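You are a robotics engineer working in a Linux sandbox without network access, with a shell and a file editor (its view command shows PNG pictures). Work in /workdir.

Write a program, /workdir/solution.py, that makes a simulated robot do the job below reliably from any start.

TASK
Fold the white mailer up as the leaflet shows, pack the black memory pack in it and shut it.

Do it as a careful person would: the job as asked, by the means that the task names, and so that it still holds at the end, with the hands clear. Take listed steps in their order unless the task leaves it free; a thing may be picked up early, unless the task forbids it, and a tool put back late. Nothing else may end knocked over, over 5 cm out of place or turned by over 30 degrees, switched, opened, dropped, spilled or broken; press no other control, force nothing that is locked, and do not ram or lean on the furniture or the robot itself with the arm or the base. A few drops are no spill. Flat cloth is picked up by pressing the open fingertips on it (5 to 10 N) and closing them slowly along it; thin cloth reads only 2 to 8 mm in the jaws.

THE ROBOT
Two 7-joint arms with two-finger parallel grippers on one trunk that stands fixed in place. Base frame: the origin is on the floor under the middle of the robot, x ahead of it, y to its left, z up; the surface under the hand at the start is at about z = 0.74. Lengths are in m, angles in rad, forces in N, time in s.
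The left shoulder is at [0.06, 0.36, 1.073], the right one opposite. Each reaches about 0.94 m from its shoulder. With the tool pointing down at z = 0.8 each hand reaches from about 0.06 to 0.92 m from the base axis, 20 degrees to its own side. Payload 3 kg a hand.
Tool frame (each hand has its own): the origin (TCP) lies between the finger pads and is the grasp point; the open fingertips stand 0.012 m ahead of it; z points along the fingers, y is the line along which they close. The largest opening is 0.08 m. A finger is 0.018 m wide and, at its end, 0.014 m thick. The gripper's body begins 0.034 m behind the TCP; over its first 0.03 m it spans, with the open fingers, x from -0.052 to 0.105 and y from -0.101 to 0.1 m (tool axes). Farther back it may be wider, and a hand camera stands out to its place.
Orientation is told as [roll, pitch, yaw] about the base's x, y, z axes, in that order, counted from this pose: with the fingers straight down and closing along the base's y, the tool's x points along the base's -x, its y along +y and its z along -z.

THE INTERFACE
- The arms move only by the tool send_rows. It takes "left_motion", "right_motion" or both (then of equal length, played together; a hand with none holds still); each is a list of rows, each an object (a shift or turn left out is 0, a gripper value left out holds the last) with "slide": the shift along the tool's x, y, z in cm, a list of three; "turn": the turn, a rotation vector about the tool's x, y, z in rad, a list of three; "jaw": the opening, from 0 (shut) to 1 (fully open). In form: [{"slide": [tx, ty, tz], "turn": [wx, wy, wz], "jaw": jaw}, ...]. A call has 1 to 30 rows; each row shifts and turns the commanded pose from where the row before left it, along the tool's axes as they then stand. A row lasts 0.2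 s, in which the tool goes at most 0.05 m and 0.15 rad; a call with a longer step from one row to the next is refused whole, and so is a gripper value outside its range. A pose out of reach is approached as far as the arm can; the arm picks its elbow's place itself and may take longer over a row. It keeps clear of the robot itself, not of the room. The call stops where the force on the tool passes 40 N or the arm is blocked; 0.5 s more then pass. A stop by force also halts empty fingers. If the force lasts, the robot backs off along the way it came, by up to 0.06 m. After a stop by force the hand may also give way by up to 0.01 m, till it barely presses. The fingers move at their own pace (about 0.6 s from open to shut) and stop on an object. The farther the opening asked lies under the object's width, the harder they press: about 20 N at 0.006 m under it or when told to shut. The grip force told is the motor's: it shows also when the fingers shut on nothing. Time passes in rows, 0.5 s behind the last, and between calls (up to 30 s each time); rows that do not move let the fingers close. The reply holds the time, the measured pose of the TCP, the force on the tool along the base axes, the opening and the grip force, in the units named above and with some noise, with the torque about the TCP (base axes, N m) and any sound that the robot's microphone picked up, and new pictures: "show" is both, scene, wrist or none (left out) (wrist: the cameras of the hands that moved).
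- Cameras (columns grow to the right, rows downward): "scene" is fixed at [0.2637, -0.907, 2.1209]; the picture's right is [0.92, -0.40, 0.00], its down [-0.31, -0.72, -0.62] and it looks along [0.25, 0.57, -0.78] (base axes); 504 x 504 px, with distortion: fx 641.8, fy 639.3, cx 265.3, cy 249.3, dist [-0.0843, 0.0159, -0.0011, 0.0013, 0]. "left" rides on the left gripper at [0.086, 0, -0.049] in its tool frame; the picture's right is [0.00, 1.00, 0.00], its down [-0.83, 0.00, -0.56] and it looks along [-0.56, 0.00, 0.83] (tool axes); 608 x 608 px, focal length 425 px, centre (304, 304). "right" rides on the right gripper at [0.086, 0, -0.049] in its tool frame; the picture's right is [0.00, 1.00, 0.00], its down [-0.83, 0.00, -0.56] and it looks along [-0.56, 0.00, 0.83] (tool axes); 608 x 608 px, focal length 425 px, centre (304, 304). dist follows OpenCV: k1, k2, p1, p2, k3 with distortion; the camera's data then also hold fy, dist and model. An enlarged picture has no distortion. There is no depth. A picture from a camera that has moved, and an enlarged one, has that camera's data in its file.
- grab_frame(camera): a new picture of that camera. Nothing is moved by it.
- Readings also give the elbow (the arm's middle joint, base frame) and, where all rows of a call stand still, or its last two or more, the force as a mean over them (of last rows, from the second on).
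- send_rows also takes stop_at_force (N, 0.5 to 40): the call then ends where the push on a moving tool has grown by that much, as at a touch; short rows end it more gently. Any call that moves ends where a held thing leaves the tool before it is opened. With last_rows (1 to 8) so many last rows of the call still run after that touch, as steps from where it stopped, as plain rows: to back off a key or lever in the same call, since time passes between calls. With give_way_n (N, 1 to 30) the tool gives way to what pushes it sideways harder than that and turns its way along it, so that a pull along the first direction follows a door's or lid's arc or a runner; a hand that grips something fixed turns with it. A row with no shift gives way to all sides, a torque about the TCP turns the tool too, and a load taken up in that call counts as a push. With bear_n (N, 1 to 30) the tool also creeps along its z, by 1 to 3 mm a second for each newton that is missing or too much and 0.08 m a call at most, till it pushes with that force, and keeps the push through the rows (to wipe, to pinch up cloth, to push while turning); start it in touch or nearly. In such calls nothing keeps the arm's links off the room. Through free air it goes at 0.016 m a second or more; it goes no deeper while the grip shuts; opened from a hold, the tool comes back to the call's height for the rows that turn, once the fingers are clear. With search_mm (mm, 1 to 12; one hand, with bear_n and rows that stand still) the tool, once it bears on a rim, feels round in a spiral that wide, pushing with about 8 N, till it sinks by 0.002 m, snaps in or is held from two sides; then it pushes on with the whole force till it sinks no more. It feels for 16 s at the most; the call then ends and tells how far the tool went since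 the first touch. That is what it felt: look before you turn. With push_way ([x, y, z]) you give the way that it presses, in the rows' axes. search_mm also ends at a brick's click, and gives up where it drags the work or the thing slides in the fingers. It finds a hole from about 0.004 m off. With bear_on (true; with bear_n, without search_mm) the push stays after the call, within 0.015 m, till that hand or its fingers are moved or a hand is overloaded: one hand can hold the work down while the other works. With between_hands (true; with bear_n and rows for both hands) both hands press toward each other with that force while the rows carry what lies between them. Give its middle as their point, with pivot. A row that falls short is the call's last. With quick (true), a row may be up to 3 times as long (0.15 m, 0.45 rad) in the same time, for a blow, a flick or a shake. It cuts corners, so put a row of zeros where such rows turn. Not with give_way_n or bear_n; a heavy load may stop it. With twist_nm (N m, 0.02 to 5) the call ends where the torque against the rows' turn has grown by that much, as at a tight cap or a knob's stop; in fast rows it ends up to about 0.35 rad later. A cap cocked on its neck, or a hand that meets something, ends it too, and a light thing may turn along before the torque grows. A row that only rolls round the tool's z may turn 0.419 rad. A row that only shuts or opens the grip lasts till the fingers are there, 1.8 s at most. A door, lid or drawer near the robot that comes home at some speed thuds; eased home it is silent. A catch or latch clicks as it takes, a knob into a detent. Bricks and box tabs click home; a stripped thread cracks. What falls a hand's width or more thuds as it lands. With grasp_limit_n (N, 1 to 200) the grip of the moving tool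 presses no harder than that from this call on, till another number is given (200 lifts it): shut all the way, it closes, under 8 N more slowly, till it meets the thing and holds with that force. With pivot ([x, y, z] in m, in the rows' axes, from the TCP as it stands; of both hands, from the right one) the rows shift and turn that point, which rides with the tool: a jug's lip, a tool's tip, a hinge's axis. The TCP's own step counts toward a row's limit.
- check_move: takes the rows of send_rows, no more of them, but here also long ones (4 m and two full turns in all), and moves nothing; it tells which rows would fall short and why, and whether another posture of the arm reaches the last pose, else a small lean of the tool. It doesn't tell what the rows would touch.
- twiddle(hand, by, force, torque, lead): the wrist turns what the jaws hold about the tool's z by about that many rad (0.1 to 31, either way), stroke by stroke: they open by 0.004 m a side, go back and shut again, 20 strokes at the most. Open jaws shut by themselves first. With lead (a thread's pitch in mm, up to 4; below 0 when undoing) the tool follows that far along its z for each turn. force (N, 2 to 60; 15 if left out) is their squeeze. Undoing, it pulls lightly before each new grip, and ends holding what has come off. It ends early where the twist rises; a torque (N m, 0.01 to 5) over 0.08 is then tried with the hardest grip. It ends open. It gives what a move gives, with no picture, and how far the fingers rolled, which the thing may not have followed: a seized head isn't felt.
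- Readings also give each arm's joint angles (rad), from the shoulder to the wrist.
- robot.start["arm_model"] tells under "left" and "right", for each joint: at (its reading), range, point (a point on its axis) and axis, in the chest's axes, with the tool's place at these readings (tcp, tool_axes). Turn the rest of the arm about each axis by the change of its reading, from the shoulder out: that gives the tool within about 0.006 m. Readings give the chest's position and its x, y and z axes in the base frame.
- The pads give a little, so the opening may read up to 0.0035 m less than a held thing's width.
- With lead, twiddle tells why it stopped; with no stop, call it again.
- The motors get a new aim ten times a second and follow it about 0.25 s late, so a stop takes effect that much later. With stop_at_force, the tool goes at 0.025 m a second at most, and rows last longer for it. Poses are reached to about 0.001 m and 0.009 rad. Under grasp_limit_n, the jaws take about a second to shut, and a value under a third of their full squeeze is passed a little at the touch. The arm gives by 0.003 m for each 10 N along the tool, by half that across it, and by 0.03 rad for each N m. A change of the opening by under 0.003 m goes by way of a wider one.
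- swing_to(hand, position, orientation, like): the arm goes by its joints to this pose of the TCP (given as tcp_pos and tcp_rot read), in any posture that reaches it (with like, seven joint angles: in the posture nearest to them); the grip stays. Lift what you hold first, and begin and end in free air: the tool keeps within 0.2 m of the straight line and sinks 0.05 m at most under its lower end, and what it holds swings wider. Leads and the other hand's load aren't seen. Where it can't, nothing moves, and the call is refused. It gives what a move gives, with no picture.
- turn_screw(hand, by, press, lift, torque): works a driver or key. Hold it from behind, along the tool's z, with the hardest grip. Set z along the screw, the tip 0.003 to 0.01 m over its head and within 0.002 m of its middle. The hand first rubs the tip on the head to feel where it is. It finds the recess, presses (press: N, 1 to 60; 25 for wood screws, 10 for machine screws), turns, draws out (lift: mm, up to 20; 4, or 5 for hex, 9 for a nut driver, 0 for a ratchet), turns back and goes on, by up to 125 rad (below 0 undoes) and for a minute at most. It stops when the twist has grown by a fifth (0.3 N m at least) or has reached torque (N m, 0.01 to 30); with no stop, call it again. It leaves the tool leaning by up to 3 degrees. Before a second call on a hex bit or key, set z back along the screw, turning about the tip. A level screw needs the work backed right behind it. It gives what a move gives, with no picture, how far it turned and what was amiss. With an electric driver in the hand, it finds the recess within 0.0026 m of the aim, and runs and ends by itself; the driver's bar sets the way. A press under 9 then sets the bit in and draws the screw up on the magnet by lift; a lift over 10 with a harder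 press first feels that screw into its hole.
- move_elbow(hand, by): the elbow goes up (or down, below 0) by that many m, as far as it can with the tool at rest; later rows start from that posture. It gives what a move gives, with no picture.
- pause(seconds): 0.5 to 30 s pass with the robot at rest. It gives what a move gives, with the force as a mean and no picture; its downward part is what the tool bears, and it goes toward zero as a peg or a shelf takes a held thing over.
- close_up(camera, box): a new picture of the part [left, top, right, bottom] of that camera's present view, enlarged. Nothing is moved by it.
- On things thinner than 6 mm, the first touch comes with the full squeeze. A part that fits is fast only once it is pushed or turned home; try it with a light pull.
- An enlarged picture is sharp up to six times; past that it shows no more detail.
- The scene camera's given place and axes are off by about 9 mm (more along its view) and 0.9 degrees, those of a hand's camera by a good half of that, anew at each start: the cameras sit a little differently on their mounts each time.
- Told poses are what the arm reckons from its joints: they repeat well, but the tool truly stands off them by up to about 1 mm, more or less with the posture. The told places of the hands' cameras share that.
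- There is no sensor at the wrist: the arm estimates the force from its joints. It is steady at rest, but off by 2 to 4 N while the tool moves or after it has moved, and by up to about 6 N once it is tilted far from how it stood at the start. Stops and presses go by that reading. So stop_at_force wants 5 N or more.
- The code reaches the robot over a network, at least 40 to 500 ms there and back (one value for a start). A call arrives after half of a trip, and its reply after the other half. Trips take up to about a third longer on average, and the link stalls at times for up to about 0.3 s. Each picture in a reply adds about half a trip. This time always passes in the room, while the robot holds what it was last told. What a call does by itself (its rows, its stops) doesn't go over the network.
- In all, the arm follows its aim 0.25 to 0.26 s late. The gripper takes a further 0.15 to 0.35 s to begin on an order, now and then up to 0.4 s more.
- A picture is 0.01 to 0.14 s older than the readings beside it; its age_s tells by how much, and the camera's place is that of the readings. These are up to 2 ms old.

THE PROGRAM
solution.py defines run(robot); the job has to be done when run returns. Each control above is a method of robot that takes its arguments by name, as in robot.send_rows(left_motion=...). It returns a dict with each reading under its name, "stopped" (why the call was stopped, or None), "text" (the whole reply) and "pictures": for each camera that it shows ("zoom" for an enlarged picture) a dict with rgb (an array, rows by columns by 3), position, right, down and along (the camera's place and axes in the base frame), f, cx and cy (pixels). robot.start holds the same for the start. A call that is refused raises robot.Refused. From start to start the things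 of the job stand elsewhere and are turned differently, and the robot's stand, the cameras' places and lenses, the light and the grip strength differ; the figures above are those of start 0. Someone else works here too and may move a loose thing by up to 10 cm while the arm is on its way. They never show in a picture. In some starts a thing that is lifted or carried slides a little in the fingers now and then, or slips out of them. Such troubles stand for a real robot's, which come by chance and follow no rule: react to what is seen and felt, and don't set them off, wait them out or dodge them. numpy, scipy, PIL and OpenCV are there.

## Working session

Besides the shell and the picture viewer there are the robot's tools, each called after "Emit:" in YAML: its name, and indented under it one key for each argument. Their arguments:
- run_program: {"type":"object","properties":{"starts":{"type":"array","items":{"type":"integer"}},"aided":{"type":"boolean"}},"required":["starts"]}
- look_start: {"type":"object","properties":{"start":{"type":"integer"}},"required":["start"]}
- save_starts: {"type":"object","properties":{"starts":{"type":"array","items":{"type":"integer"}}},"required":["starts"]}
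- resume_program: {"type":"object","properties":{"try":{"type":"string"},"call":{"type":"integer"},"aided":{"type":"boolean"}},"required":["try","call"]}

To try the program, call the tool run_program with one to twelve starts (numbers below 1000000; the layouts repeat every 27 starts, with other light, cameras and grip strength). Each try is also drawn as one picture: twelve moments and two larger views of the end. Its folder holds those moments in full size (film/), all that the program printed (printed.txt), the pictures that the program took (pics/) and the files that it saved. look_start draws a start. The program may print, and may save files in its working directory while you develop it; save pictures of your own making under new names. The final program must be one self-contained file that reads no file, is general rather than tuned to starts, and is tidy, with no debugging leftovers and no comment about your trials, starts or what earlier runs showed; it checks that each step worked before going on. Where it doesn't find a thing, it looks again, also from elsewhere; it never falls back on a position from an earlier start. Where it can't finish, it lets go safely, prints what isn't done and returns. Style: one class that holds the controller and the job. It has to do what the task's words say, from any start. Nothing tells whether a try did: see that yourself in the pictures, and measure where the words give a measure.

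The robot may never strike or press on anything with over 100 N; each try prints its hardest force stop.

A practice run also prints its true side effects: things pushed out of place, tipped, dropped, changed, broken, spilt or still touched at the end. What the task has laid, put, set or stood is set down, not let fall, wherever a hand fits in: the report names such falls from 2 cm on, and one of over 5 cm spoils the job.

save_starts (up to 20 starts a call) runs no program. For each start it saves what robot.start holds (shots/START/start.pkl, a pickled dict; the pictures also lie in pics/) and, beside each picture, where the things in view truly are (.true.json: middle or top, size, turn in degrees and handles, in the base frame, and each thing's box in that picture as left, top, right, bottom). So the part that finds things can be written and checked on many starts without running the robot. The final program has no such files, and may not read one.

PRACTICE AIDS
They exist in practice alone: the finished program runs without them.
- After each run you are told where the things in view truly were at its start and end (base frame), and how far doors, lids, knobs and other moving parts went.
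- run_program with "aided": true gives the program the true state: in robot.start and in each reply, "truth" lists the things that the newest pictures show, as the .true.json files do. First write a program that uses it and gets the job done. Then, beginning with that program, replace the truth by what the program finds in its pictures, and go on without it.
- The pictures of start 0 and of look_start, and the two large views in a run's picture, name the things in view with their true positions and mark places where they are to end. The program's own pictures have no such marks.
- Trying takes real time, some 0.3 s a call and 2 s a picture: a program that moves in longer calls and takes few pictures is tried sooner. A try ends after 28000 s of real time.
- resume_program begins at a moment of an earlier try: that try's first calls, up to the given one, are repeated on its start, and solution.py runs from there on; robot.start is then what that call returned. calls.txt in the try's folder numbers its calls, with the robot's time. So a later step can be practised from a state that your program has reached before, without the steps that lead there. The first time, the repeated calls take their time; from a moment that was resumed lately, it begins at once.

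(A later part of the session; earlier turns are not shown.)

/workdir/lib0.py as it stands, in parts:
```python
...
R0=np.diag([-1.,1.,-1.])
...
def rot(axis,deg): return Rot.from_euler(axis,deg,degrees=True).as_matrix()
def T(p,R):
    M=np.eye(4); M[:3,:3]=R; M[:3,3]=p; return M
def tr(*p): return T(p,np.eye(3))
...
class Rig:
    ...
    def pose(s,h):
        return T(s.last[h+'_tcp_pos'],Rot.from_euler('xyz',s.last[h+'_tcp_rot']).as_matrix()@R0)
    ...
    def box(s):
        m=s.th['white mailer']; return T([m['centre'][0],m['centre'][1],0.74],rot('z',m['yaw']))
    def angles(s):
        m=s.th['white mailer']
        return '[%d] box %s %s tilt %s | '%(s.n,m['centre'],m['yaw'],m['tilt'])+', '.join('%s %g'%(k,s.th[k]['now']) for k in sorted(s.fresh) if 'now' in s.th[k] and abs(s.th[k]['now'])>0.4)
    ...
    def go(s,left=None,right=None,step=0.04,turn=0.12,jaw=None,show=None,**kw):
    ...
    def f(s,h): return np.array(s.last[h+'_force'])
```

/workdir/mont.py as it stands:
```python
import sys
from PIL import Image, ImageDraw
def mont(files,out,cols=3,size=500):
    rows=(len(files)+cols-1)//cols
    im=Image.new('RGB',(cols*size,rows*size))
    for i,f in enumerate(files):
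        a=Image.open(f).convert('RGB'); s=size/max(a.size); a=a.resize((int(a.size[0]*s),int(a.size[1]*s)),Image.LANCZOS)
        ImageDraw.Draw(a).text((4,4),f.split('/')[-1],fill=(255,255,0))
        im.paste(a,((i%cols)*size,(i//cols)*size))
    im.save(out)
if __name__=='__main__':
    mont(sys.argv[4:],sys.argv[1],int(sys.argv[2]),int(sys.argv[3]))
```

Emit:
run_program:
  starts: [4]
  aided: true

```text
start 4: the program ran to its end; ended at 37 s after 21 calls; force stops 0; side effects: none; picture: runs/004_start4/film.png
truly, at the start (base frame, m): white mailer middle [0.509, -0.034, 0.741], turned -86.0 degrees; black memory pack middle [0.559, 0.238, 0.753], turned 174.0 degrees; white mailer inside top [0.513, -0.034, 0.743], turned -86.0 degrees; steel stick middle [0.563, 0.436, 0.784], turned -90.0 degrees; white dust washer middle [0.563, 0.362, 0.746], turned 90.0 degrees; red ball knob middle [0.639, 0.43, 0.758], turned 90.0 degrees; white mailer right outer wall middle [0.516, -0.154, 0.741], turned to -0.0 degrees (shut 90.0, open 0.0); pink stick holder middle [0.563, 0.436, 0.747], turned -90.0 degrees; microswitch middle [0.496, 0.378, 0.745], turned -93.0 degrees; white mailer right wall top middle [0.518, -0.184, 0.741], turned to 0.0 degrees (shut 90.0, open 0.0); white mailer right back ear middle [0.598, -0.143, 0.741], turned to 0.0 degrees (shut 90.0, open 0.0); white mailer right inner wall middle [0.52, -0.213, 0.741], turned to 0.0 degrees (shut 90.0, open 0.0); white mailer right front ear middle [0.435, -0.154, 0.741], turned to -0.0 degrees (shut 90.0, open 0.0); microswitch middle [0.496, 0.446, 0.745], turned -81.0 degrees; white mailer back wall middle [0.592, -0.029, 0.741], turned to -0.0 degrees (shut 90.0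, open 0.0); white mailer front wall middle [0.426, -0.039, 0.741], turned to 0.0 degrees (shut 90.0, open 0.0)
truly, at the end (base frame, m): white mailer middle [0.509, -0.034, 0.741], turned -86.0 degrees; black memory pack middle [0.559, 0.238, 0.753], turned 174.0 degrees; white mailer inside top [0.513, -0.034, 0.743], turned -86.0 degrees; white mailer left inner wall middle [0.498, 0.145, 0.742], turned to -0.0 degrees (shut 90.0, open 0.0); white mailer right outer wall middle [0.517, -0.154, 0.742], turned to 0.0 degrees (shut 90.0, open 0.0); white mailer left outer wall middle [0.501, 0.086, 0.742], turned to 0.0 degrees (shut 90.0, open 0.0); white mailer right front ear middle [0.435, -0.154, 0.742], turned to 0.0 degrees (shut 90.0, open 0.0); white mailer right wall top middle [0.518, -0.184, 0.742], turned to -0.0 degrees (shut 90.0, open 0.0); white mailer front wall middle [0.426, -0.039, 0.742], turned to 0.0 degrees (shut 90.0, open 0.0); white mailer right back ear middle [0.598, -0.143, 0.742], turned to 0.0 degrees (shut 90.0, open 0.0); white mailer left back ear middle [0.583, 0.085, 0.742], turned to 0.0 degrees (shut 90.0, open 0.0); white mailer back wall middle [0.592, -0.029, 0.742], turned to 0.0 degrees (shut 90.0, open 0.0); white mailer right inner wall middle [0.52, -0.213, 0.742], turned to -0.0 degrees (shut 90.0, open 0.0); white mailer left front ear middle [0.42, 0.075, 0.742], turned to 0.0 degrees (shut 90.0, open 0.0); white dust washer middle [0.563, 0.362, 0.746], turned 90.0 degrees; white mailer right lid wing middle [0.681, -0.125, 0.742], turned to 0.0 degrees (shut 90.0, open 0.0)
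truly, parts that move: white mailer right outer wall turns from 90 (shut) to 0 (open) degrees: -0 at the start, -0 to -0 on the way, 0 at the end; white mailer right wall top turns from 90 (shut) to 0 (open) degrees: 0 at the start, 0 to 0 on the way, -0 at the end; white mailer right back ear turns from 90 (shut) to 0 (open) degrees: 0 at the start, 0 to 0 on the way, 0 at the end; white mailer right inner wall turns from 90 (shut) to 0 (open) degrees: 0 at the start, 0 to 0 on the way, -0 at the end; white mailer right front ear turns from 90 (shut) to 0 (open) degrees: -0 at the start, -0 to -0 on the way, 0 at the end; white mailer back wall turns from 90 (shut) to 0 (open) degrees: -0 at the start, -0 to -0 on the way, 0 at the end; white mailer front wall turns from 90 (shut) to 0 (open) degrees: 0 at the start, 0 to 0 on the way, 0 at the end; white mailer lid turns from 90 (shut) to 0 (open) degrees: -0 at the start, -0 to -0 on the way, -0 at the end
l's z of: [4.363, -2.793]
right joints allow a turn about the tool's z of: [1.571, -4.363]
chest position: [-0.0002, 0.0001, 1.0731]
chest axes: [[1.0, 0.0002, 0.0001], [-0.0002, 1.0, 0.0], [-0.0001, 0.0, 1.0]]
dict_keys(['stopped', 'text', 'clock', 'left_tcp_pos', 'left_tcp_rot', 'left_force', 'left_moment', 'left_opening', 'left_finger_force', 'left_joint angles', 'left_elbow', 'right_tcp_pos', 'right_tcp_rot', 'right_force', 'right_moment', 'right_opening', 'right_finger_force', 'right_joint angles', 'right_elbow', "left joints allow a turn about the tool's z of", "right joints allow a turn about the tool's z of", 'chest position', 'chest axes', 'truth', 'pictures'])
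6.525866508483887
   [8] stopped: stopped in row 10 (right hand): the force on the tool changed by as much as was asked; the commanded pose now lies on the row's line, as far along as the tool got
clock: 9.7
left_tcp_pos: [0.4499, 0.3493, 1.0004]
left_tcp_rot: [0.0, 0.0, 0.0]
left_force: [-2.8, -0.3, -0.5]
left_moment: [0.13, -0.38, 0.09]
left_opening: 0.08
left_finger_force: 0.0
left_joint angles: [0.056, -0.384, -0.028, 2.67, -0.014, 0.855, 0.038]
left_elbow: [0.018, 0.3652, 1.3972]
right_tcp_pos: [0.5087, -0.0348, 0.7553]
right_tcp_rot: [0.005, 0.0, -0.004]
right_force: [2.9, -1.7, -0.6]
right_moment: [0.01, 0.27, 0.03]
right_opening: 0.0
right_finger_force: 20.5
right_joint angles: [0.618, 0.599, 0.009, 2.162, -0.002, 0.379, 0.63]
right_elbow: [0.2601, -0.217, 1.2879]
right joints allow a turn about the tool's z of: [2.094, -5.061]
chest position: [-0.0, 0.0001, 1.0731]
chest axes: [[1.0, 0.0, 0.0], [0.0, 1.0, 0.0], [0.0, 0.0, 1.0]]
stopped in row 10 (right hand): the force on the tool changed by as much as was asked; the commanded pose now lies on the row's line, as far along as the tool got
[ 0.5087 -0.0348  0.7553] [ 2.6 -1.4 -0.7]
[ 0.5087 -0.0348  0.7543] [ 0.5087 -0.0348  0.7553] [ 2.6 -2.   1.9]
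[ 0.5087 -0.0348  0.7533] [ 0.5087 -0.0348  0.7553] [ 1.5 -2.3  4.4]
[ 0.5087 -0.0348  0.7523] [ 0.5087 -0.0348  0.7552] [ 0.1 -3.   6.9]
[ 0.5087 -0.0348  0.7533] [ 0.5088 -0.0348  0.7553] [ 1.  -2.9  4.6]
[ 0.5087 -0.0348  0.7543] [ 0.5088 -0.0348  0.7553] [ 2.6 -2.   2.7]
[ 0.5087 -0.0348  0.7553] [ 0.5087 -0.0349  0.7553] [ 3.2 -1.7  0.5]
[ 0.5087 -0.0348  0.7563] [ 0.5087 -0.0351  0.7562] [ 3.4 -2.4  0.4]
[ 0.5087 -0.0348  0.7573] [ 0.509  -0.0349  0.7572] [ 2.8 -1.4  0.4]
[ 0.5087 -0.0348  0.7583] [ 0.5087 -0.0349  0.7583] [ 1.8 -0.3 -1.1]
28.026896238327026
41.388914823532104 36.3
```

```bash
cd /workdir; d=$(ls -d runs/* | tail -1); cat $d/printed.txt; ls $d/pics | grep png
```

```text
<class 'list'>
clock: 1.8
left_tcp_pos: [0.4499, 0.3493, 1.0004]
left_tcp_rot: [0.0, -0.004, 0.002]
left_force: [-0.7, 1.2, 0.5]
left_moment: [-0.1, -0.27, 0.0]
left_opening: 0.08
left_finger_force: 0.1
left_joint angles: [0.056, -0.386, -0.028, 2.672, -0.016, 0.852, 0.04]
left_elbow: [0.018, 0.3652, 1.3972]
right_tcp_pos: [0.6326, -0.0292, 1.012]
right_tcp_rot: [0.003, 0.594, 0.003]
right_force: [-1.9, -3.7, -0.9]
right_moment: [0.32, -0.25, -0.09]
right_opening: 0.08
right_finger_force: 0.0
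right_joint angles: [0.375, 0.874, 0.124, 0.876, 0.178, 1.923, 0.494]
right_elbow: [0.3311, -0.243, 1.213]
left joints allow a turn about the tool's z of: [4.363, -2.793]
right joints allow a turn about the tool's z of: [1.571, -4.363]
chest position: [-0.0002, 0.0001, 1.0731]
chest axes: [[1.0, 0.0002, 0.0001], [-0.0002, 1.0, 0.0], [-0.0001, 0.0, 1.0]]
dict_keys(['stopped', 'text', 'clock', 'left_tcp_pos', 'left_tcp_rot', 'left_force', 'left_moment', 'left_opening', 'left_finger_force', 'left_joint angles', 'left_elbow', 'right_tcp_pos', 'right_tcp_rot', 'right_force', 'right_moment', 'right_opening', 'right_finger_force', 'right_joint angles', 'right_elbow', "left joints allow a turn about the tool's z of", "right joints allow a turn about the tool's z of", 'chest position', 'chest axes', 'truth', 'pictures'])
6.525866508483887
   [8] stopped: stopped in row 10 (right hand): the force on the tool changed by as much as was asked; the commanded pose now lies on the row's line, as far along as the tool got
clock: 9.7
left_tcp_pos: [0.4499, 0.3493, 1.0004]
left_tcp_rot: [0.0, 0.0, 0.0]
left_force: [-2.8, -0.3, -0.5]
left_moment: [0.13, -0.38, 0.09]
left_opening: 0.08
left_finger_force: 0.0
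left_joint angles: [0.056, -0.384, -0.028, 2.67, -0.014, 0.855, 0.038]
left_elbow: [0.018, 0.3652, 1.3972]
right_tcp_pos: [0.5087, -0.0348, 0.7553]
right_tcp_rot: [0.005, 0.0, -0.004]
right_force: [2.9, -1.7, -0.6]
right_moment: [0.01, 0.27, 0.03]
right_opening: 0.0
right_finger_force: 20.5
right_joint angles: [0.618, 0.599, 0.009, 2.162, -0.002, 0.379, 0.63]
right_elbow: [0.2601, -0.217, 1.2879]
right joints allow a turn about the tool's z of: [2.094, -5.061]
chest position: [-0.0, 0.0001, 1.0731]
chest axes: [[1.0, 0.0, 0.0], [0.0, 1.0, 0.0], [0.0, 0.0, 1.0]]
stopped in row 10 (right hand): the force on the tool changed by as much as was asked; the commanded pose now lies on the row's line, as far along as the tool got
[ 0.5087 -0.0348  0.7553] [ 2.6 -1.4 -0.7]
[ 0.5087 -0.0348  0.7543] [ 0.5087 -0.0348  0.7553] [ 2.6 -2.   1.9]
[ 0.5087 -0.0348  0.7533] [ 0.5087 -0.0348  0.7553] [ 1.5 -2.3  4.4]
[ 0.5087 -0.0348  0.7523] [ 0.5087 -0.0348  0.7552] [ 0.1 -3.   6.9]
[ 0.5087 -0.0348  0.7533] [ 0.5088 -0.0348  0.7553] [ 1.  -2.9  4.6]
[ 0.5087 -0.0348  0.7543] [ 0.5088 -0.0348  0.7553] [ 2.6 -2.   2.7]
[ 0.5087 -0.0348  0.7553] [ 0.5087 -0.0349  0.7553] [ 3.2 -1.7  0.5]
[ 0.5087 -0.0348  0.7563] [ 0.5087 -0.0351  0.7562] [ 3.4 -2.4  0.4]
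[ 0.5087 -0.0348  0.7573] [ 0.509  -0.0349  0.7572] [ 2.8 -1.4  0.4]
[ 0.5087 -0.0348  0.7583] [ 0.5087 -0.0349  0.7583] [ 1.8 -0.3 -1.1]
28.026896238327026
41.388914823532104 36.3
000_left.png
000_right.png
000_scene.png
001_left.png
001_right.png
001_scene.png
002_zoom.png
003_zoom.png
004_zoom.png
005_zoom.png
006_right.png
022_left.png
022_right.png
024_left.png
024_right.png
025_left.png
025_right.png
```

```bash
cd /workdir; d=runs/004_start4/pics; python3 mont.py v/a.png 3 520 $d/001_right.png $d/006_right.png $d/001_scene.png $d/022_left.png $d/024_left.png $d/025_left.png; python3 mont.py v/b.png 2 608 $d/002_zoom.png $d/003_zoom.png $d/004_zoom.png $d/005_zoom.png; cat $d/002_zoom.json; cat runs/004_start4/calls.txt | tail -5
python3 - <<'E'
import json,glob,collections
import numpy as np
acc=collections.defaultdict(list)
for s in range(27):
    th={}
    for c in ['scene','left','right']:
        for t in json.load(open(f'shots/{s}/pics/000_{c}.true.json'))['things']: th[t['name']]=t
    m=th['white mailer']; a=np.radians(m['yaw']); R=np.array([[np.cos(a),np.sin(a)],[-np.sin(a),np.cos(a)]]); c=np.array(m['centre'][:2])
    for k,t in th.items():
        if 'pivot' in t:
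            acc[k].append(np.r_[R@(np.array(t['pivot'][:2])-c),R@(np.array(t['centre'][:2])-c),R@np.array(t['axis'][:2])/1000, R@(np.array(t['handles'][0][:2])-c) if 'handles' in t else [0,0]])
    sw=th.get('steel stick')
    print(s, sw and (sw['centre'],sw['yaw']),end=' ')
print()
np.set_printoptions(precision=1,suppress=True,linewidth=200)
for k in sorted(acc): print(k.ljust(32),len(acc[k]),np.mean(acc[k],0)*1000)
E
```

```text
{"position": [0.5891, -0.0304, 1.0992], "right": [0.0007, 1.0, 0.0033], "down": [1.0, -0.0007, 0.0028], "along": [0.0028, 0.0033, -1.0], "f": 861.4, "cx": 575.6, "cy": 616.1, "age_s": 0.044}17 20.9 s send_rows
18 22.1 s send_rows
19 26.0 s send_rows
20 29.7 s send_rows
21 36.3 s send_rows
0 ([0.713, 0.436, 0.784], -90.0) 1 None 2 ([0.613, 0.436, 0.784], -90.0) 3 ([0.613, 0.286, 0.784], -90.0) 4 ([0.563, 0.436, 0.784], -90.0) 5 ([0.563, 0.286, 0.784], -90.0) 6 None 7 ([0.563, 0.436, 0.784], -90.0) 8 ([0.563, 0.486, 0.784], -90.0) 9 None 10 ([0.563, 0.486, 0.784], -90.0) 11 ([0.613, 0.286, 0.784], -90.0) 12 ([0.563, 0.436, 0.784], -90.0) 13 None 14 None 15 ([0.713, 0.286, 0.784], -90.0) 16 ([0.613, 0.336, 0.784], -90.0) 17 ([0.613, 0.336, 0.784], -90.0) 18 None 19 ([0.613, 0.286, 0.784], -90.0) 20 ([0.563, 0.336, 0.784], -90.0) 21 None 22 None 23 ([0.563, 0.436, 0.784], -90.0) 24 None 25 ([0.613, 0.336, 0.784], -90.0) 26 ([0.663, 0.286, 0.784], -90.0) 
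white mailer back wall           22 [-0.2 56.4 -0.1 83.2  1.   0.   0.   0. ]
white mailer front wall          16 [ -0.  -56.5   0.1 -82.8  -1.   -0.    0.    0. ]
white mailer left back ear       10 [ -90.1   83.7 -114.9   81.7   -0.     1.  -134.8   77.5]
white mailer left front ear      10 [ -89.8  -83.8 -114.5  -81.6   -0.     1.  -134.6  -77.8]
white mailer left inner wall     12 [-153.1   -0.1 -179.1   -0.2   -0.     1.  -197.4   -0.2]
white mailer left lid wing       11 [ -82.1  162.6 -101.6  165.5   -0.     1.  -118.2  177.8]
white mailer left outer wall     9 [ -93.3    0.  -120.    -0.2   -0.     1.     0.     0. ]
white mailer left wall top       9 [-146.1   -0.3 -149.9   -0.3   -0.     1.     0.     0. ]
white mailer lid                 16 [ -0.  109.6  -0.1 164.5   1.    0.    0.    0. ]
white mailer right back ear      21 [ 89.9  83.8 114.5  81.8   0.   -1.  134.3  77.8]
white mailer right front ear     13 [ 90.  -83.4 114.7 -81.4   0.   -1.  134.4 -77.5]
white mailer right inner wall    16 [153.2   0.3 179.3   0.4   0.   -1.  197.3   0.4]
white mailer right lid wing      19 [ 81.8 163.  101.1 165.8   0.   -1.  117.8 178.2]
white mailer right outer wall    17 [ 93.2   0.2 120.1   0.2   0.   -1.    0.    0. ]
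white mailer right wall top      16 [146.3   0.2 150.    0.3   0.   -1.    0.    0. ]
white mailer tuck flap           11 [ -0.3 219.2  -0.4 242.4   1.    0.   -0.2 257.5]
```

View /workdir/v/a.png

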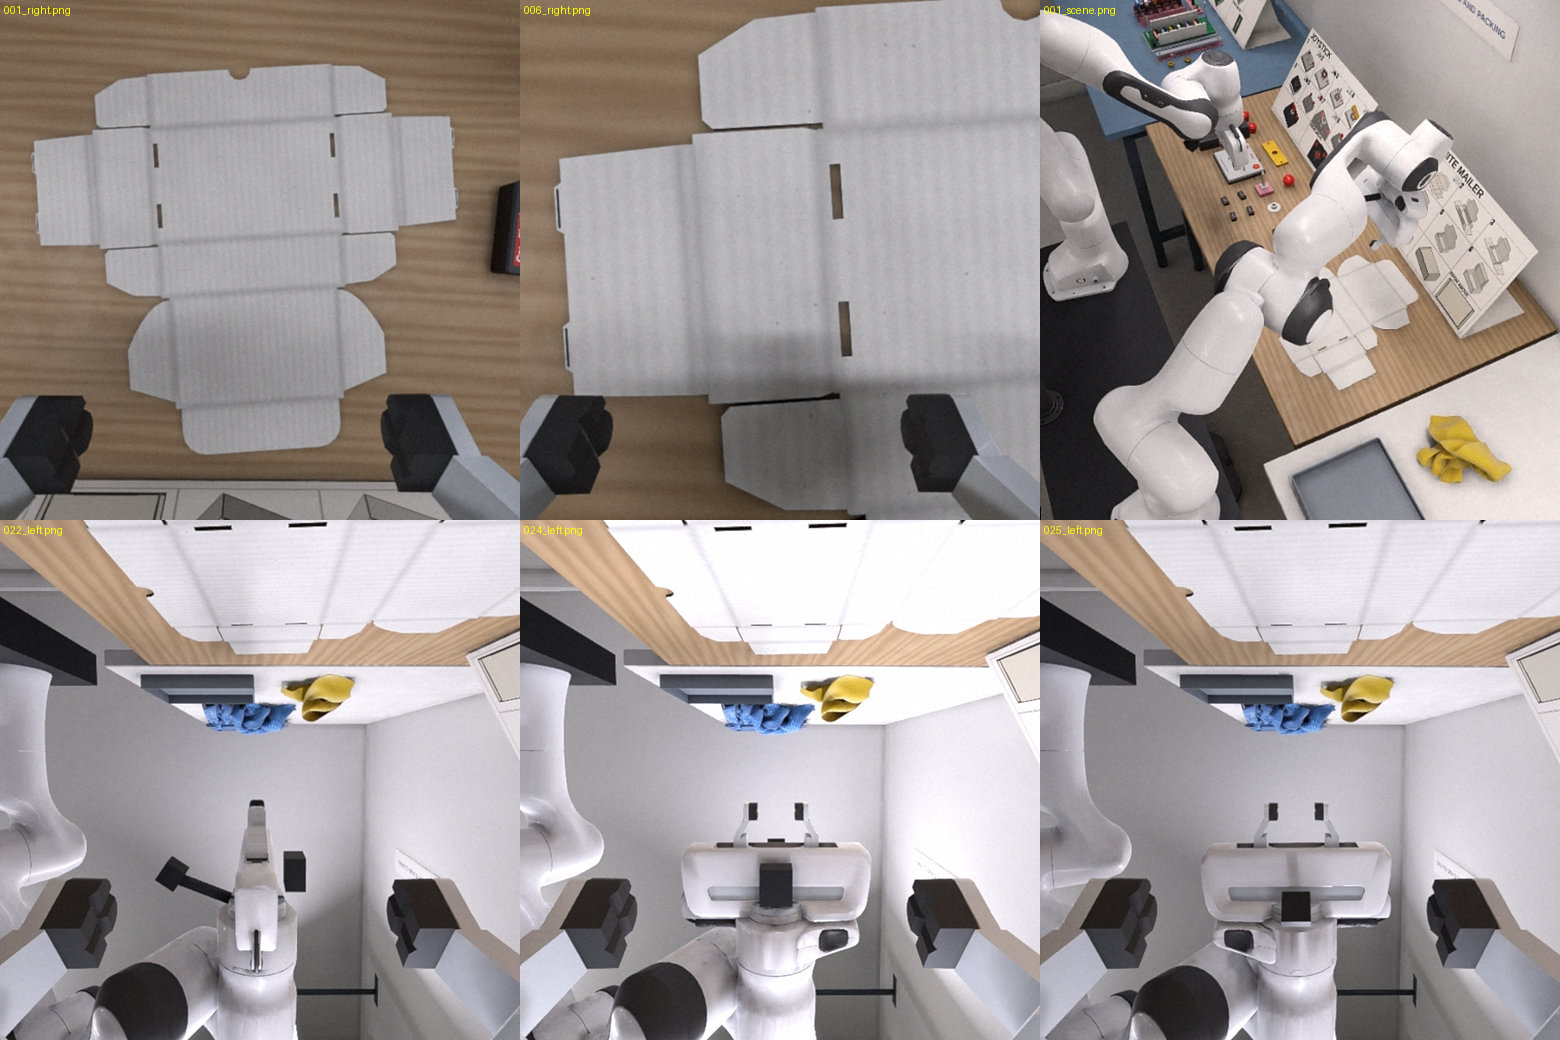

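View /workdir/v/b.png

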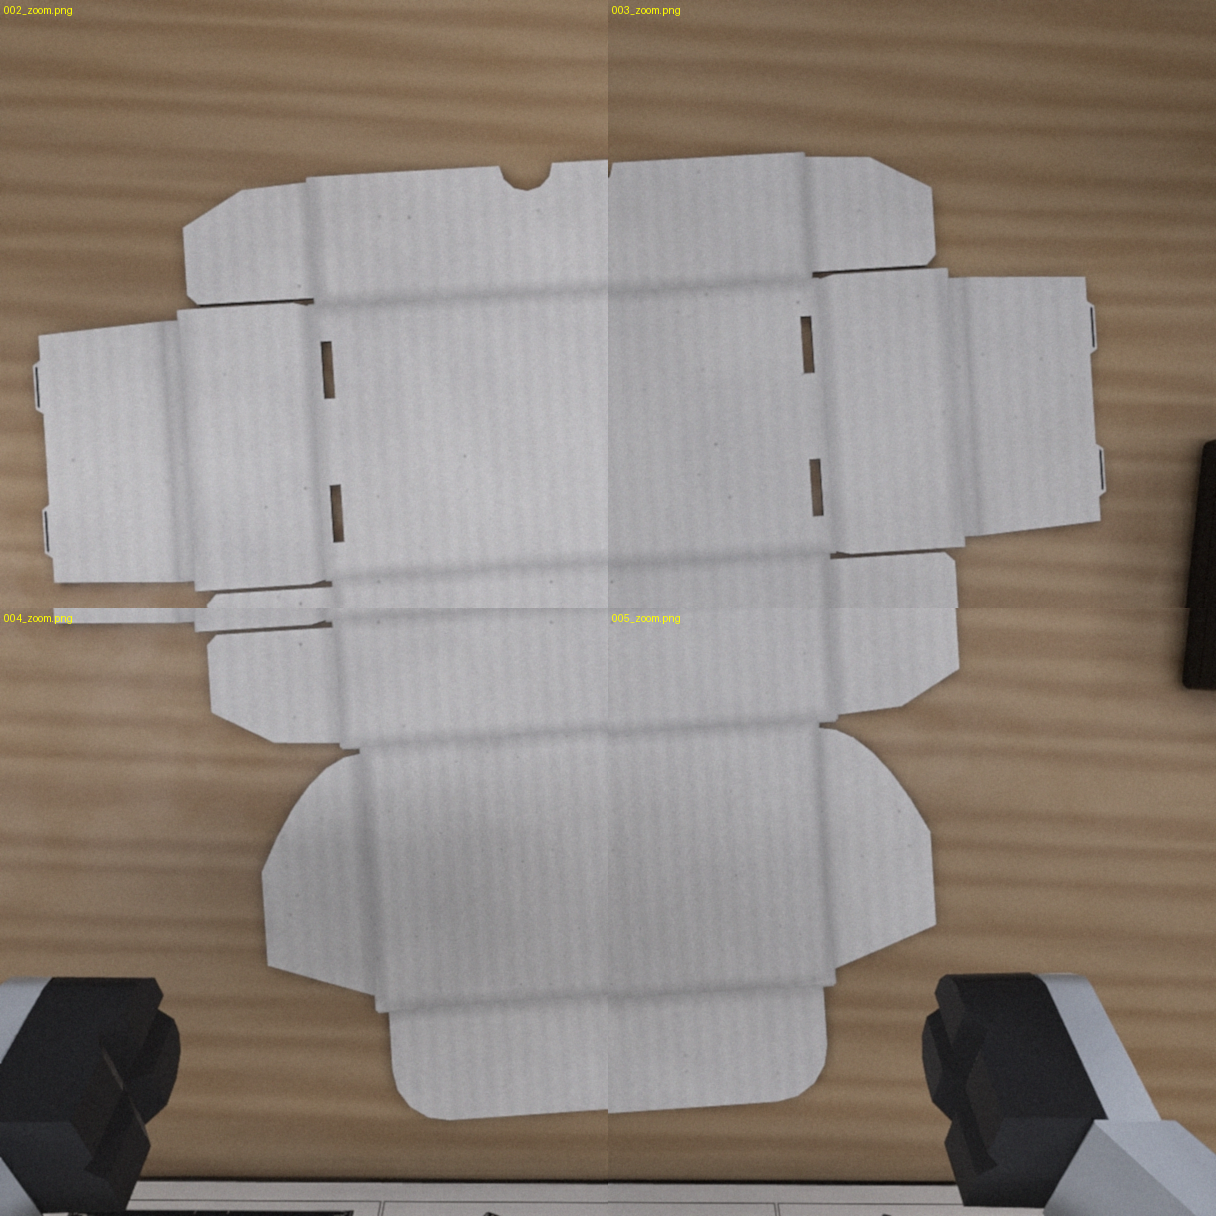

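```bash
cd /workdir; cat > rect.py <<'E'
import json,numpy as np,cv2
from PIL import Image
def load(f):
    c=json.load(open(f+'.json')); c['rgb']=np.array(Image.open(f+'.png').convert('RGB')); return c
def proj(c,P):
    d=P-np.array(c['position']); z=d@np.array(c['along']); return np.stack([d@np.array(c['right'])/z*c['f']+c['cx'],d@np.array(c['down'])/z*c['f']+c['cy']],-1)
E
python3 - <<'E'
from rect import *
from scipy.optimize import least_squares
d='runs/004_start4/pics/'
cs=[load(d+'00%d_zoom'%i) for i in (2,3,4,5)]
def back(c,px,z=0.743):
    r=np.array(c['along'])+np.array(c['right'])*(px[0]-c['cx'])/c['f']+np.array(c['down'])*(px[1]-c['cy'])/c['f']
    p=np.array(c['position']); return p+r*(z-p[2])/r[2]
sl=[back(cs[0],(327.5,370)),back(cs[0],(337,513.5)),back(cs[1],(807.5-608,344.5)),back(cs[1],(816.5-608,487.5))]
c0=np.mean(sl,0); u=(sl[0]+sl[1]-sl[2]-sl[3]); print(c0,np.linalg.norm(u)/4); u/=np.linalg.norm(u); v=np.cross([0,0,1],u); print(np.degrees(np.arctan2(u[1],u[0])))
S=4
U,V=np.meshgrid(np.arange(-20*S,220*S)/S/1000,np.arange(280*S,-120*S,-1)/S/1000)
P=c0+U[...,None]*u+V[...,None]*v
out=np.zeros(P.shape,np.uint8)
for c in cs[::-1]:
    q=proj(c,P).astype(np.float32); m=(q.min(-1)>1)&(q.max(-1)<606)
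    out[m]=cv2.remap(c['rgb'],q[...,0],q[...,1],cv2.INTER_CUBIC)[m]
g=out.astype(float); s=(g[...,2]/(g[...,0]+1)>0.85)&(g.mean(-1)>90)
cn=max(cv2.findContours(s.astype(np.uint8),cv2.RETR_EXTERNAL,cv2.CHAIN_APPROX_NONE)[0],key=len)
for p in cv2.approxPolyDP(cn,2.0,True)[:,0]: print('(%.1f,%.1f)'%(p[0]/S-20,280-p[1]/S),end=' ')
for cn in cv2.findContours((~s).astype(np.uint8),cv2.RETR_LIST,cv2.CHAIN_APPROX_NONE)[0]:
    x,y,w,h=cv2.boundingRect(cn)
    if 50<h<120: print('slot',x/S-20,(x+w)/S-20,280-y/S,280-(y+h)/S)
for x in range(-20,220,10): cv2.line(out,((x+20)*S,0),((x+20)*S,8),(255,0,0)); cv2.putText(out,str(x),((x+20)*S,20),0,0.35,(255,255,0))
for y in range(-120,280,10): cv2.line(out,(0,(280-y)*S),(8,(280-y)*S),(255,0,0)); cv2.putText(out,str(y),(10,(280-y)*S),0,0.35,(255,255,0))
Image.fromarray(out).save('v/a.png')
# hand
outs=[]
for f,ax in(('022_left',[-1,0,0]),('024_left',[1,0,0])):
    c=load(d+f); S=3
    A,Z=np.meshgrid(np.arange(-130*S,130*S)/S/1000,np.arange(-260*S,20*S)/S/1000)
    P=np.array([0.5,-0.1,0.95])+A[...,None]*np.array(ax)+Z[...,None]*np.array([0,0,-1])
    q=proj(c,P).astype(np.float32); o=cv2.remap(c['rgb'],q[...,0],q[...,1],cv2.INTER_CUBIC)
    for x in range(-120,130,20): cv2.line(o,((x+130)*S,0),((x+130)*S,2000),(255,0,0)); cv2.putText(o,str(x),((x+130)*S,20),0,0.4,(0,0,255))
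    for y in range(-260,20,20): cv2.line(o,(0,(y+260)*S),(2000,(y+260)*S),(255,0,0)); cv2.putText(o,str(y),(2,(y+260)*S),0,0.4,(0,0,255))
    outs.append(o); print(c['position'])
Image.fromarray(np.hstack(outs)).save('v/b.png')
E
```

```text
[ 0.51277658 -0.04311034  0.743     ] 0.08670304009730426
-86.51639785008382
(-20.0,265.8) (-20.0,-109.5) (-11.0,-109.5) (-8.5,-103.2) (-5.0,-100.0) (-0.5,-98.8) (5.8,-100.2) (9.8,-104.8) (11.0,-109.2) (12.5,-109.8) (90.0,-109.8) (91.8,-107.5) (117.8,-106.0) (142.5,-92.2) (142.5,-63.5) (139.0,-60.0) (91.2,-59.8) (91.2,-57.5) (94.5,-57.0) (99.0,-58.5) (145.2,-58.5) (147.5,-57.8) (147.5,-54.8) (149.0,-54.0) (204.8,-51.2) (205.0,-41.8) (208.2,-38.0) (208.0,-21.0) (205.0,-18.5) (204.8,1.2) (205.0,17.8) (208.0,21.0) (208.0,38.5) (205.0,41.0) (205.0,50.5) (200.2,51.5) (148.8,54.0) (147.5,54.8) (147.2,57.8) (146.2,58.2) (99.2,58.2) (94.2,56.8) (91.2,57.2) (91.2,59.5) (138.2,59.2) (142.8,63.5) (142.8,91.0) (141.8,92.2) (117.0,106.0) (91.2,107.8) (89.2,110.5) (82.8,111.0) (83.2,112.5) (89.0,113.2) (96.2,117.0) (104.5,124.2) (111.8,133.2) (116.8,141.0) (126.0,158.2) (125.8,197.5) (82.8,213.0) (82.2,219.2) (81.2,220.0) (77.2,220.2) (77.2,245.0) (75.8,252.0) (71.0,259.5) (64.2,264.2) (55.2,266.2) slot 206.5 207.25 -22.25 -38.25
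slot 85.0 89.25 -18.25 -41.75
slot 206.5 207.0 37.5 21.5
slot 84.75 89.0 41.0 17.75
[0.4985, 0.2845, 0.8802]
[0.4982, 0.2844, 0.8802]
```

View /workdir/v/a.png

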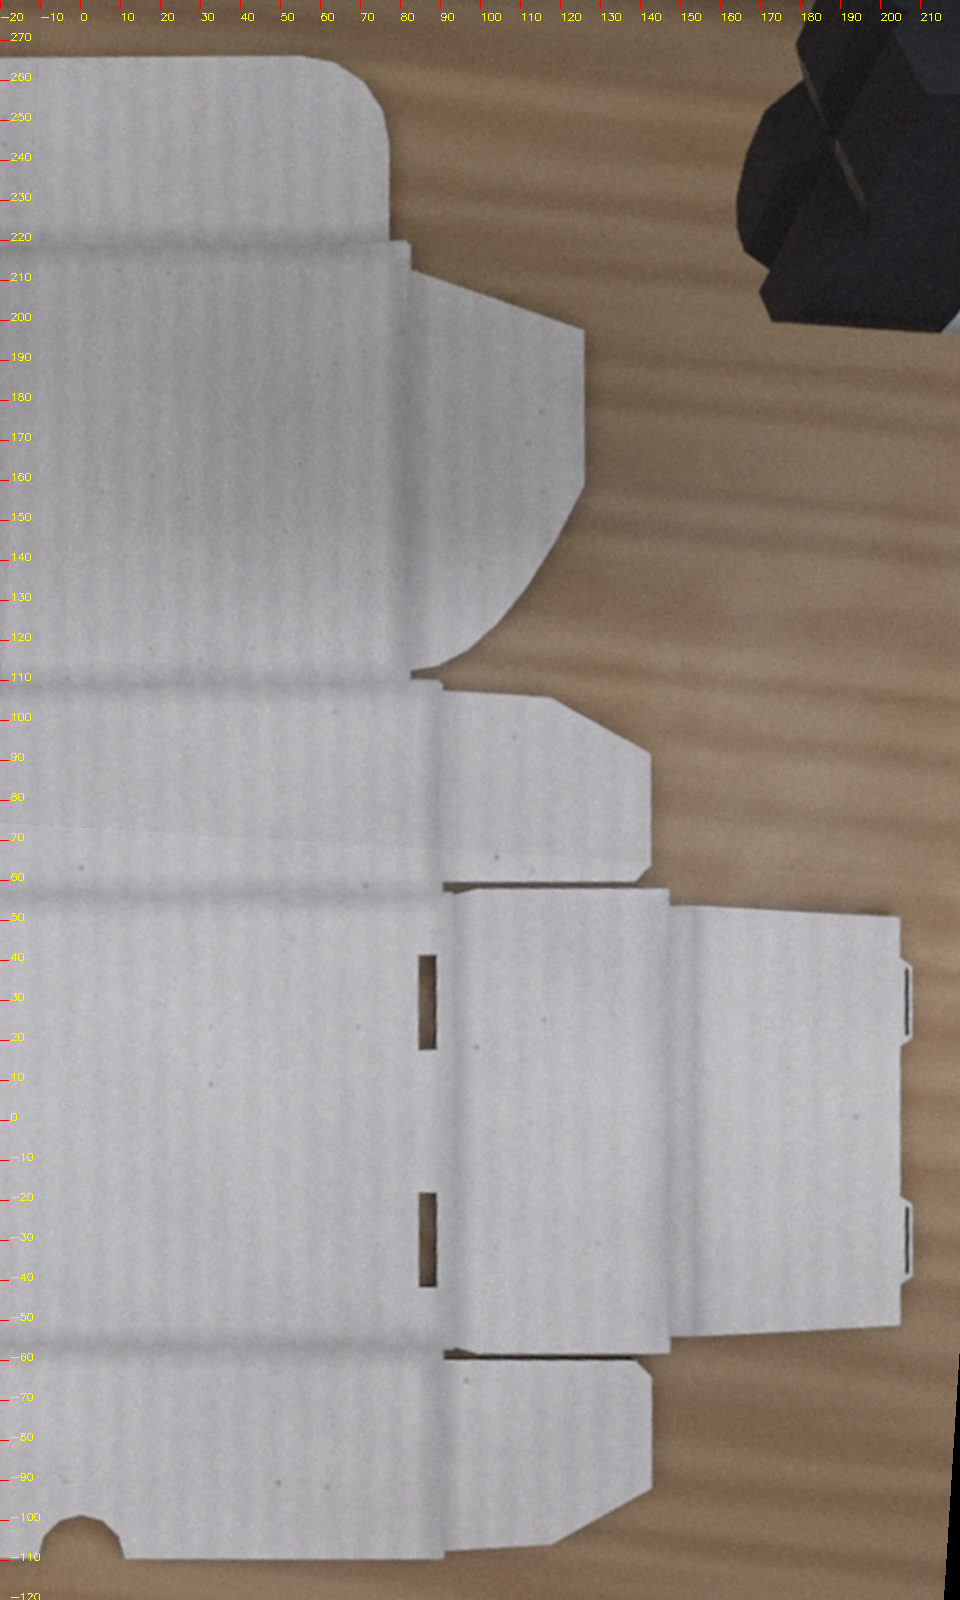

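View /workdir/v/b.png

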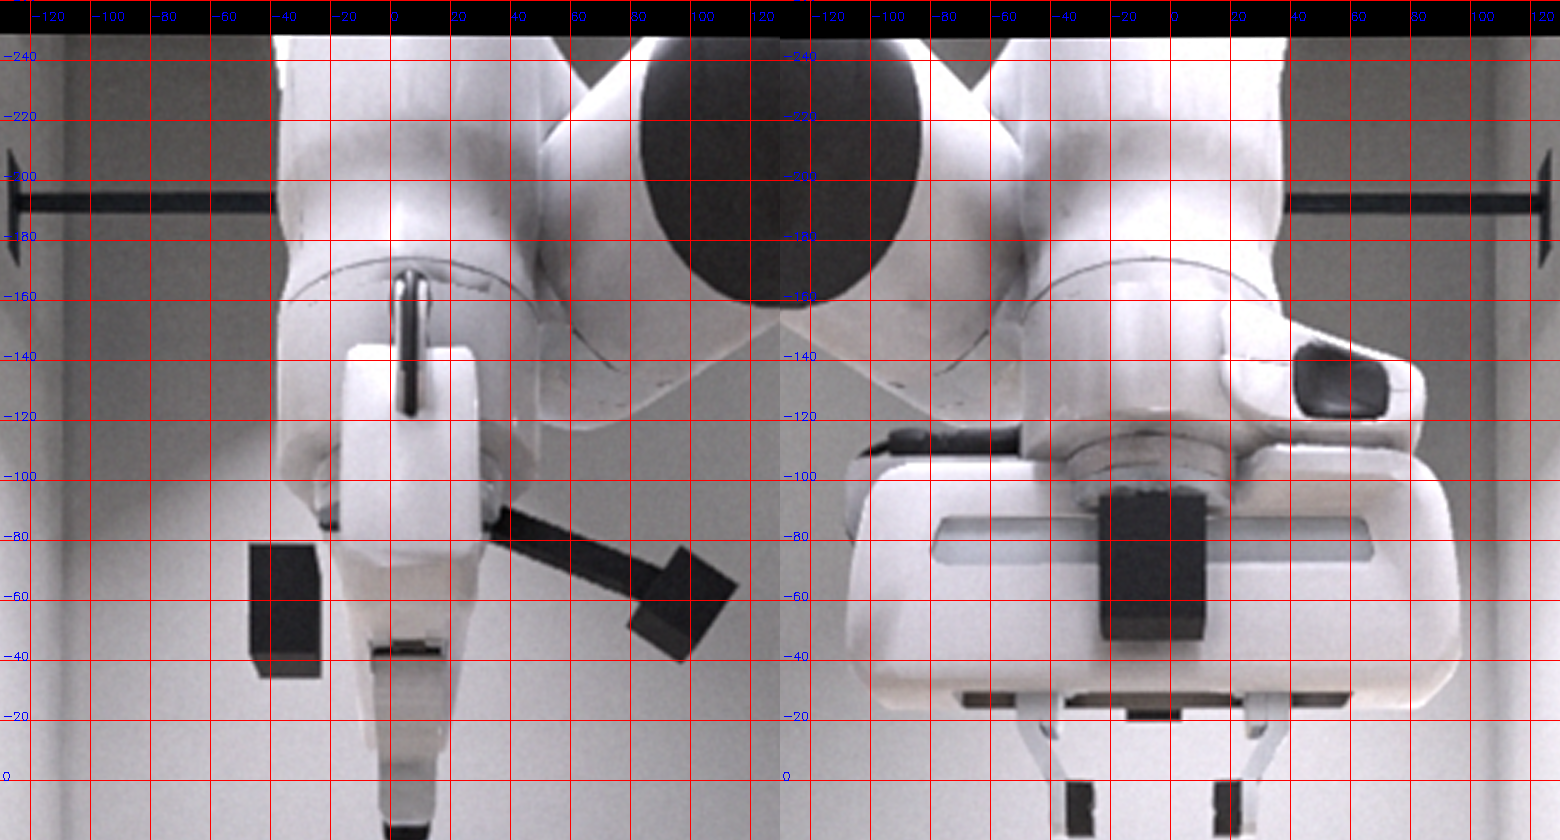

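```bash
cd /workdir
cat >> lib0.py <<'E'
LOG=open('log.txt','w')
def print(*a):
    LOG.write(' '.join(str(x) for x in a)+'\n'); LOG.flush()
def tool(p,cam,lean=0,roll=0,at=(0,0,12)):
    """p mm in the box frame of the tool point `at`; cam: direction of the camera side (deg); lean>0 toward the camera"""
    R=rot('z',cam-180)@rot('y',-lean)@rot('x',roll)@R0
    return T((np.array(p,float)-R@np.array(at,float))/1000,R)
E
cat > e2.py <<'E'
def run(robot):
    g=Rig(robot); B=g.box()
    up=lambda M,h: tr(0,0,h)@M
    H=B@tool([-60,-10,3],180,15,at=(9,0,12))
    W=lambda v,z,lean=0: B@tool([55,v,z],-90,lean,at=(-9,0,12))
    g.go(left=up(H,0.05),right=up(W(-116,0),0.05),jaw=0)
    g.go(left=up(H,0.004),right=up(W(-116,0),0.004))
    g.go(right=up(W(-116,0),-0.004),step=0.002,stop_at_force=5); print('touch',g.pose('right')[:3,3],g.f('right'))
    g.go(left=up(H,-0.003),step=0.002,show='both'); print(g.pose('left')[:3,3],g.f('left'),g.angles())
    g.go(right=W(-116,0.7))
    for v in (-111,-109.5,-108.5,-107.5):
        g.go(right=W(v,0.7),step=0.001); print(v,(np.linalg.inv(B)@g.pose('right'))[:3,3]*1000,g.f('right'),g.f('left'))
    for v,z in ((-107.5,3),(-107,7),(-105,12),(-100,17),(-90,20),(-75,25)):
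        g.go(right=W(v,z),step=0.002,show='wrist'); print(v,z,(np.linalg.inv(B)@g.pose('right'))[:3,3]*1000,g.f('right'),g.f('left'),g.angles())
    g.go(right=W(-115,25),step=0.01,show='both'); print(g.angles())
E
cat lib0.py e2.py > solution.py; cat > last.sh <<'E'
d=$(ls -d /workdir/runs/* | sort -V | tail -1); echo $d; cat $d/log.txt 2>/dev/null | cut -c1-${1:-400}
E
chmod +x last.sh
```

```text
(no output)
```

Emit:
run_program:
  starts: [4]
  aided: true

```text
start 4: the program ran to its end; ended at 25 s after 16 calls; force stops 0; side effects: mailer is still touched; picture: runs/005_start4/film.png
truly, at the start (base frame, m): white mailer middle [0.509, -0.034, 0.741], turned -86.0 degrees; black memory pack middle [0.559, 0.238, 0.753], turned 174.0 degrees; white mailer inside top [0.513, -0.034, 0.743], turned -86.0 degrees; steel stick middle [0.563, 0.436, 0.784], turned -90.0 degrees; white dust washer middle [0.563, 0.362, 0.746], turned 90.0 degrees; red ball knob middle [0.639, 0.43, 0.758], turned 90.0 degrees; white mailer right outer wall middle [0.516, -0.154, 0.741], turned to -0.0 degrees (shut 90.0, open 0.0); pink stick holder middle [0.563, 0.436, 0.747], turned -90.0 degrees; microswitch middle [0.496, 0.378, 0.745], turned -93.0 degrees; white mailer right wall top middle [0.518, -0.184, 0.741], turned to 0.0 degrees (shut 90.0, open 0.0); white mailer right back ear middle [0.598, -0.143, 0.741], turned to 0.0 degrees (shut 90.0, open 0.0); white mailer right inner wall middle [0.52, -0.213, 0.741], turned to 0.0 degrees (shut 90.0, open 0.0); white mailer right front ear middle [0.435, -0.154, 0.741], turned to -0.0 degrees (shut 90.0, open 0.0); microswitch middle [0.496, 0.446, 0.745], turned -81.0 degrees; white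 mailer back wall middle [0.592, -0.029, 0.741], turned to -0.0 degrees (shut 90.0, open 0.0); white mailer front wall middle [0.426, -0.039, 0.741], turned to 0.0 degrees (shut 90.0, open 0.0)
truly, at the end (base frame, m): white mailer middle [0.511, -0.034, 0.741], turned -85.0 degrees; white mailer inside top [0.515, -0.034, 0.743], turned -85.0 degrees; white mailer left outer wall middle [0.501, 0.086, 0.742], turned to 0.0 degrees (shut 90.0, open 0.0); white mailer front wall middle [0.428, -0.041, 0.742], turned to 0.0 degrees (shut 90.0, open 0.0); white mailer right front ear middle [0.438, -0.155, 0.742], turned to 0.0 degrees (shut 90.0, open 0.0); white mailer left front ear middle [0.42, 0.074, 0.742], turned to 0.0 degrees (shut 90.0, open 0.0); white mailer back wall middle [0.594, -0.027, 0.742], turned to 0.0 degrees (shut 90.0, open 0.0); white mailer right outer wall middle [0.52, -0.154, 0.741], turned to 0.0 degrees (shut 90.0, open 0.0); white mailer right wall top middle [0.523, -0.183, 0.742], turned to -0.0 degrees (shut 90.0, open 0.0); white mailer right inner wall middle [0.525, -0.213, 0.742], turned to -0.0 degrees (shut 90.0, open 0.0); white mailer left lid wing middle [0.668, 0.08, 0.742], turned to 0.0 degrees (shut 90.0, open 0.0); white mailer lid middle [0.675, -0.021, 0.742], turned to -0.0 degrees (shut 90.0, open 0.0); white mailer right back ear middle [0.601, -0.142, 0.742], turned to -0.0 degrees (shut 90.0, open 0.0); white mailer right lid wing middle [0.684, -0.122, 0.742], turned to -0.0 degrees (shut 90.0, open 0.0); white mailer tuck flap middle [0.752, -0.015, 0.742], turned to -0.0 degrees (shut 90.0, open 0.0); microswitch middle [0.496, 0.378, 0.745], turned -93.0 degrees
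truly, parts that move: white mailer right outer wall turns from 90 (shut) to 0 (open) degrees: -0 at the start, -0 to -0 on the way, 0 at the end; white mailer right wall top turns from 90 (shut) to 0 (open) degrees: 0 at the start, 0 to 0 on the way, -0 at the end; white mailer right back ear turns from 90 (shut) to 0 (open) degrees: 0 at the start, 0 to 0 on the way, -0 at the end; white mailer right inner wall turns from 90 (shut) to 0 (open) degrees: 0 at the start, 0 to 0 on the way, -0 at the end; white mailer right front ear turns from 90 (shut) to 0 (open) degrees: -0 at the start, -0 to -0 on the way, 0 at the end; white mailer back wall turns from 90 (shut) to 0 (open) degrees: -0 at the start, -0 to -0 on the way, 0 at the end; white mailer front wall turns from 90 (shut) to 0 (open) degrees: 0 at the start, 0 to 0 on the way, 0 at the end; white mailer left outer wall turns from 90 (shut) to 0 (open) degrees: -0 at the start, -0 to -0 on the way, 0 at the end
```

```bash
cd /workdir; ./last.sh; ls runs/005*/ runs/005*/pics | grep -v json | tr '\n' ' '
```

```text
/workdir/runs/005_start4
   [3] stopped: stopped in row 4 (right hand): the force on the tool changed by as much as was asked; the commanded pose now lies on the row's line, as far along as the tool got
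touch [ 0.3878 -0.0981  0.7524] [ 2.2 -0.9  0. ]
[0.4956 0.0189 0.757 ] [-2.   0.2  7. ] [4] box [0.509, -0.034, 0.741] -86.0 tilt 0 | 
-111 [  54.655  -120.1051   12.6   ] [ 1.1 -1.9 -1.7] [-3.1  0.8  7.1]
-109.5 [  54.3537 -118.6806   12.7   ] [ 0.7 -2.6 -1. ] [-2.8  0.6  6.9]
-108.5 [  54.3446 -117.3768   13.1   ] [ 0.4 -1.5 -0.9] [-1.6  0.8  5.9]
-107.5 [  54.6787 -116.899    13.    ] [-0.8 -1.5 -0.3] [-0.8  0.8  6.6]
-107.5 3 [  55.1126 -116.4281   14.7   ] [-0.1 -2.1 -0.6] [0.1 0.  7.5] [10] box [0.511, -0.034, 0.741] -85.0 tilt 0 | 
-107 7 [  54.8273 -116.2076   18.6   ] [ 2.1 -1.7 -1.4] [0.  0.2 8. ] [11] box [0.511, -0.034, 0.741] -85.0 tilt 0 | 
-105 12 [  54.0969 -113.7507   23.9   ] [ 3.9 -2.2 -0.1] [-0.3  0.   7.3] [12] box [0.511, -0.034, 0.741] -85.0 tilt 0 | 
-100 17 [  54.7799 -108.285    28.8   ] [ 2.  -1.6 -0.8] [-1.   0.3  9. ] [13] box [0.511, -0.034, 0.741] -85.0 tilt 0 | 
-90 20 [ 54.5726 -98.3464  31.7   ] [ 2.4 -0.7 -0.7] [-1.5  0.4  7.7] [14] box [0.511, -0.034, 0.741] -85.0 tilt 0 | 
-75 25 [ 54.6424 -83.0139  36.1   ] [ 0.3 -1.3 -0.8] [-0.6  0.3  7.8] [15] box [0.511, -0.034, 0.741] -85.0 tilt 0 | 
[16] box [0.511, -0.034, 0.741] -85.0 tilt 0 | 
runs/005_start4/: calls.txt film film.png log.txt pics printed.txt solution.py  runs/005_start4/pics: 000_left.png 000_right.png 000_scene.png 005_left.png 005_scene.png 012_right.png 013_right.png 014_right.png 015_right.png 017_right.png 018_right.png 019_right.png 019_scene.png 
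```

```bash
cd /workdir; d=runs/005_start4/pics; python3 mont.py v/a.png 2 608 $d/012_right.png $d/013_right.png $d/005_left.png $d/019_scene.png; python3 -c "
import json;print([ (t['name'],t.get('now')) for t in json.load(open('$d/012_right.true.json'))['things']])" 
```

```text
Traceback (most recent call last):
  File "<string>", line 2, in <module>
    import json;print([ (t['name'],t.get('now')) for t in json.load(open('runs/005_start4/pics/012_right.true.json'))['things']])
                                                                    ~~~~^^^^^^^^^^^^^^^^^^^^^^^^^^^^^^^^^^^^^^^^^^^^
FileNotFoundError: [Errno 2] No such file or directory: 'runs/005_start4/pics/012_right.true.json'
```

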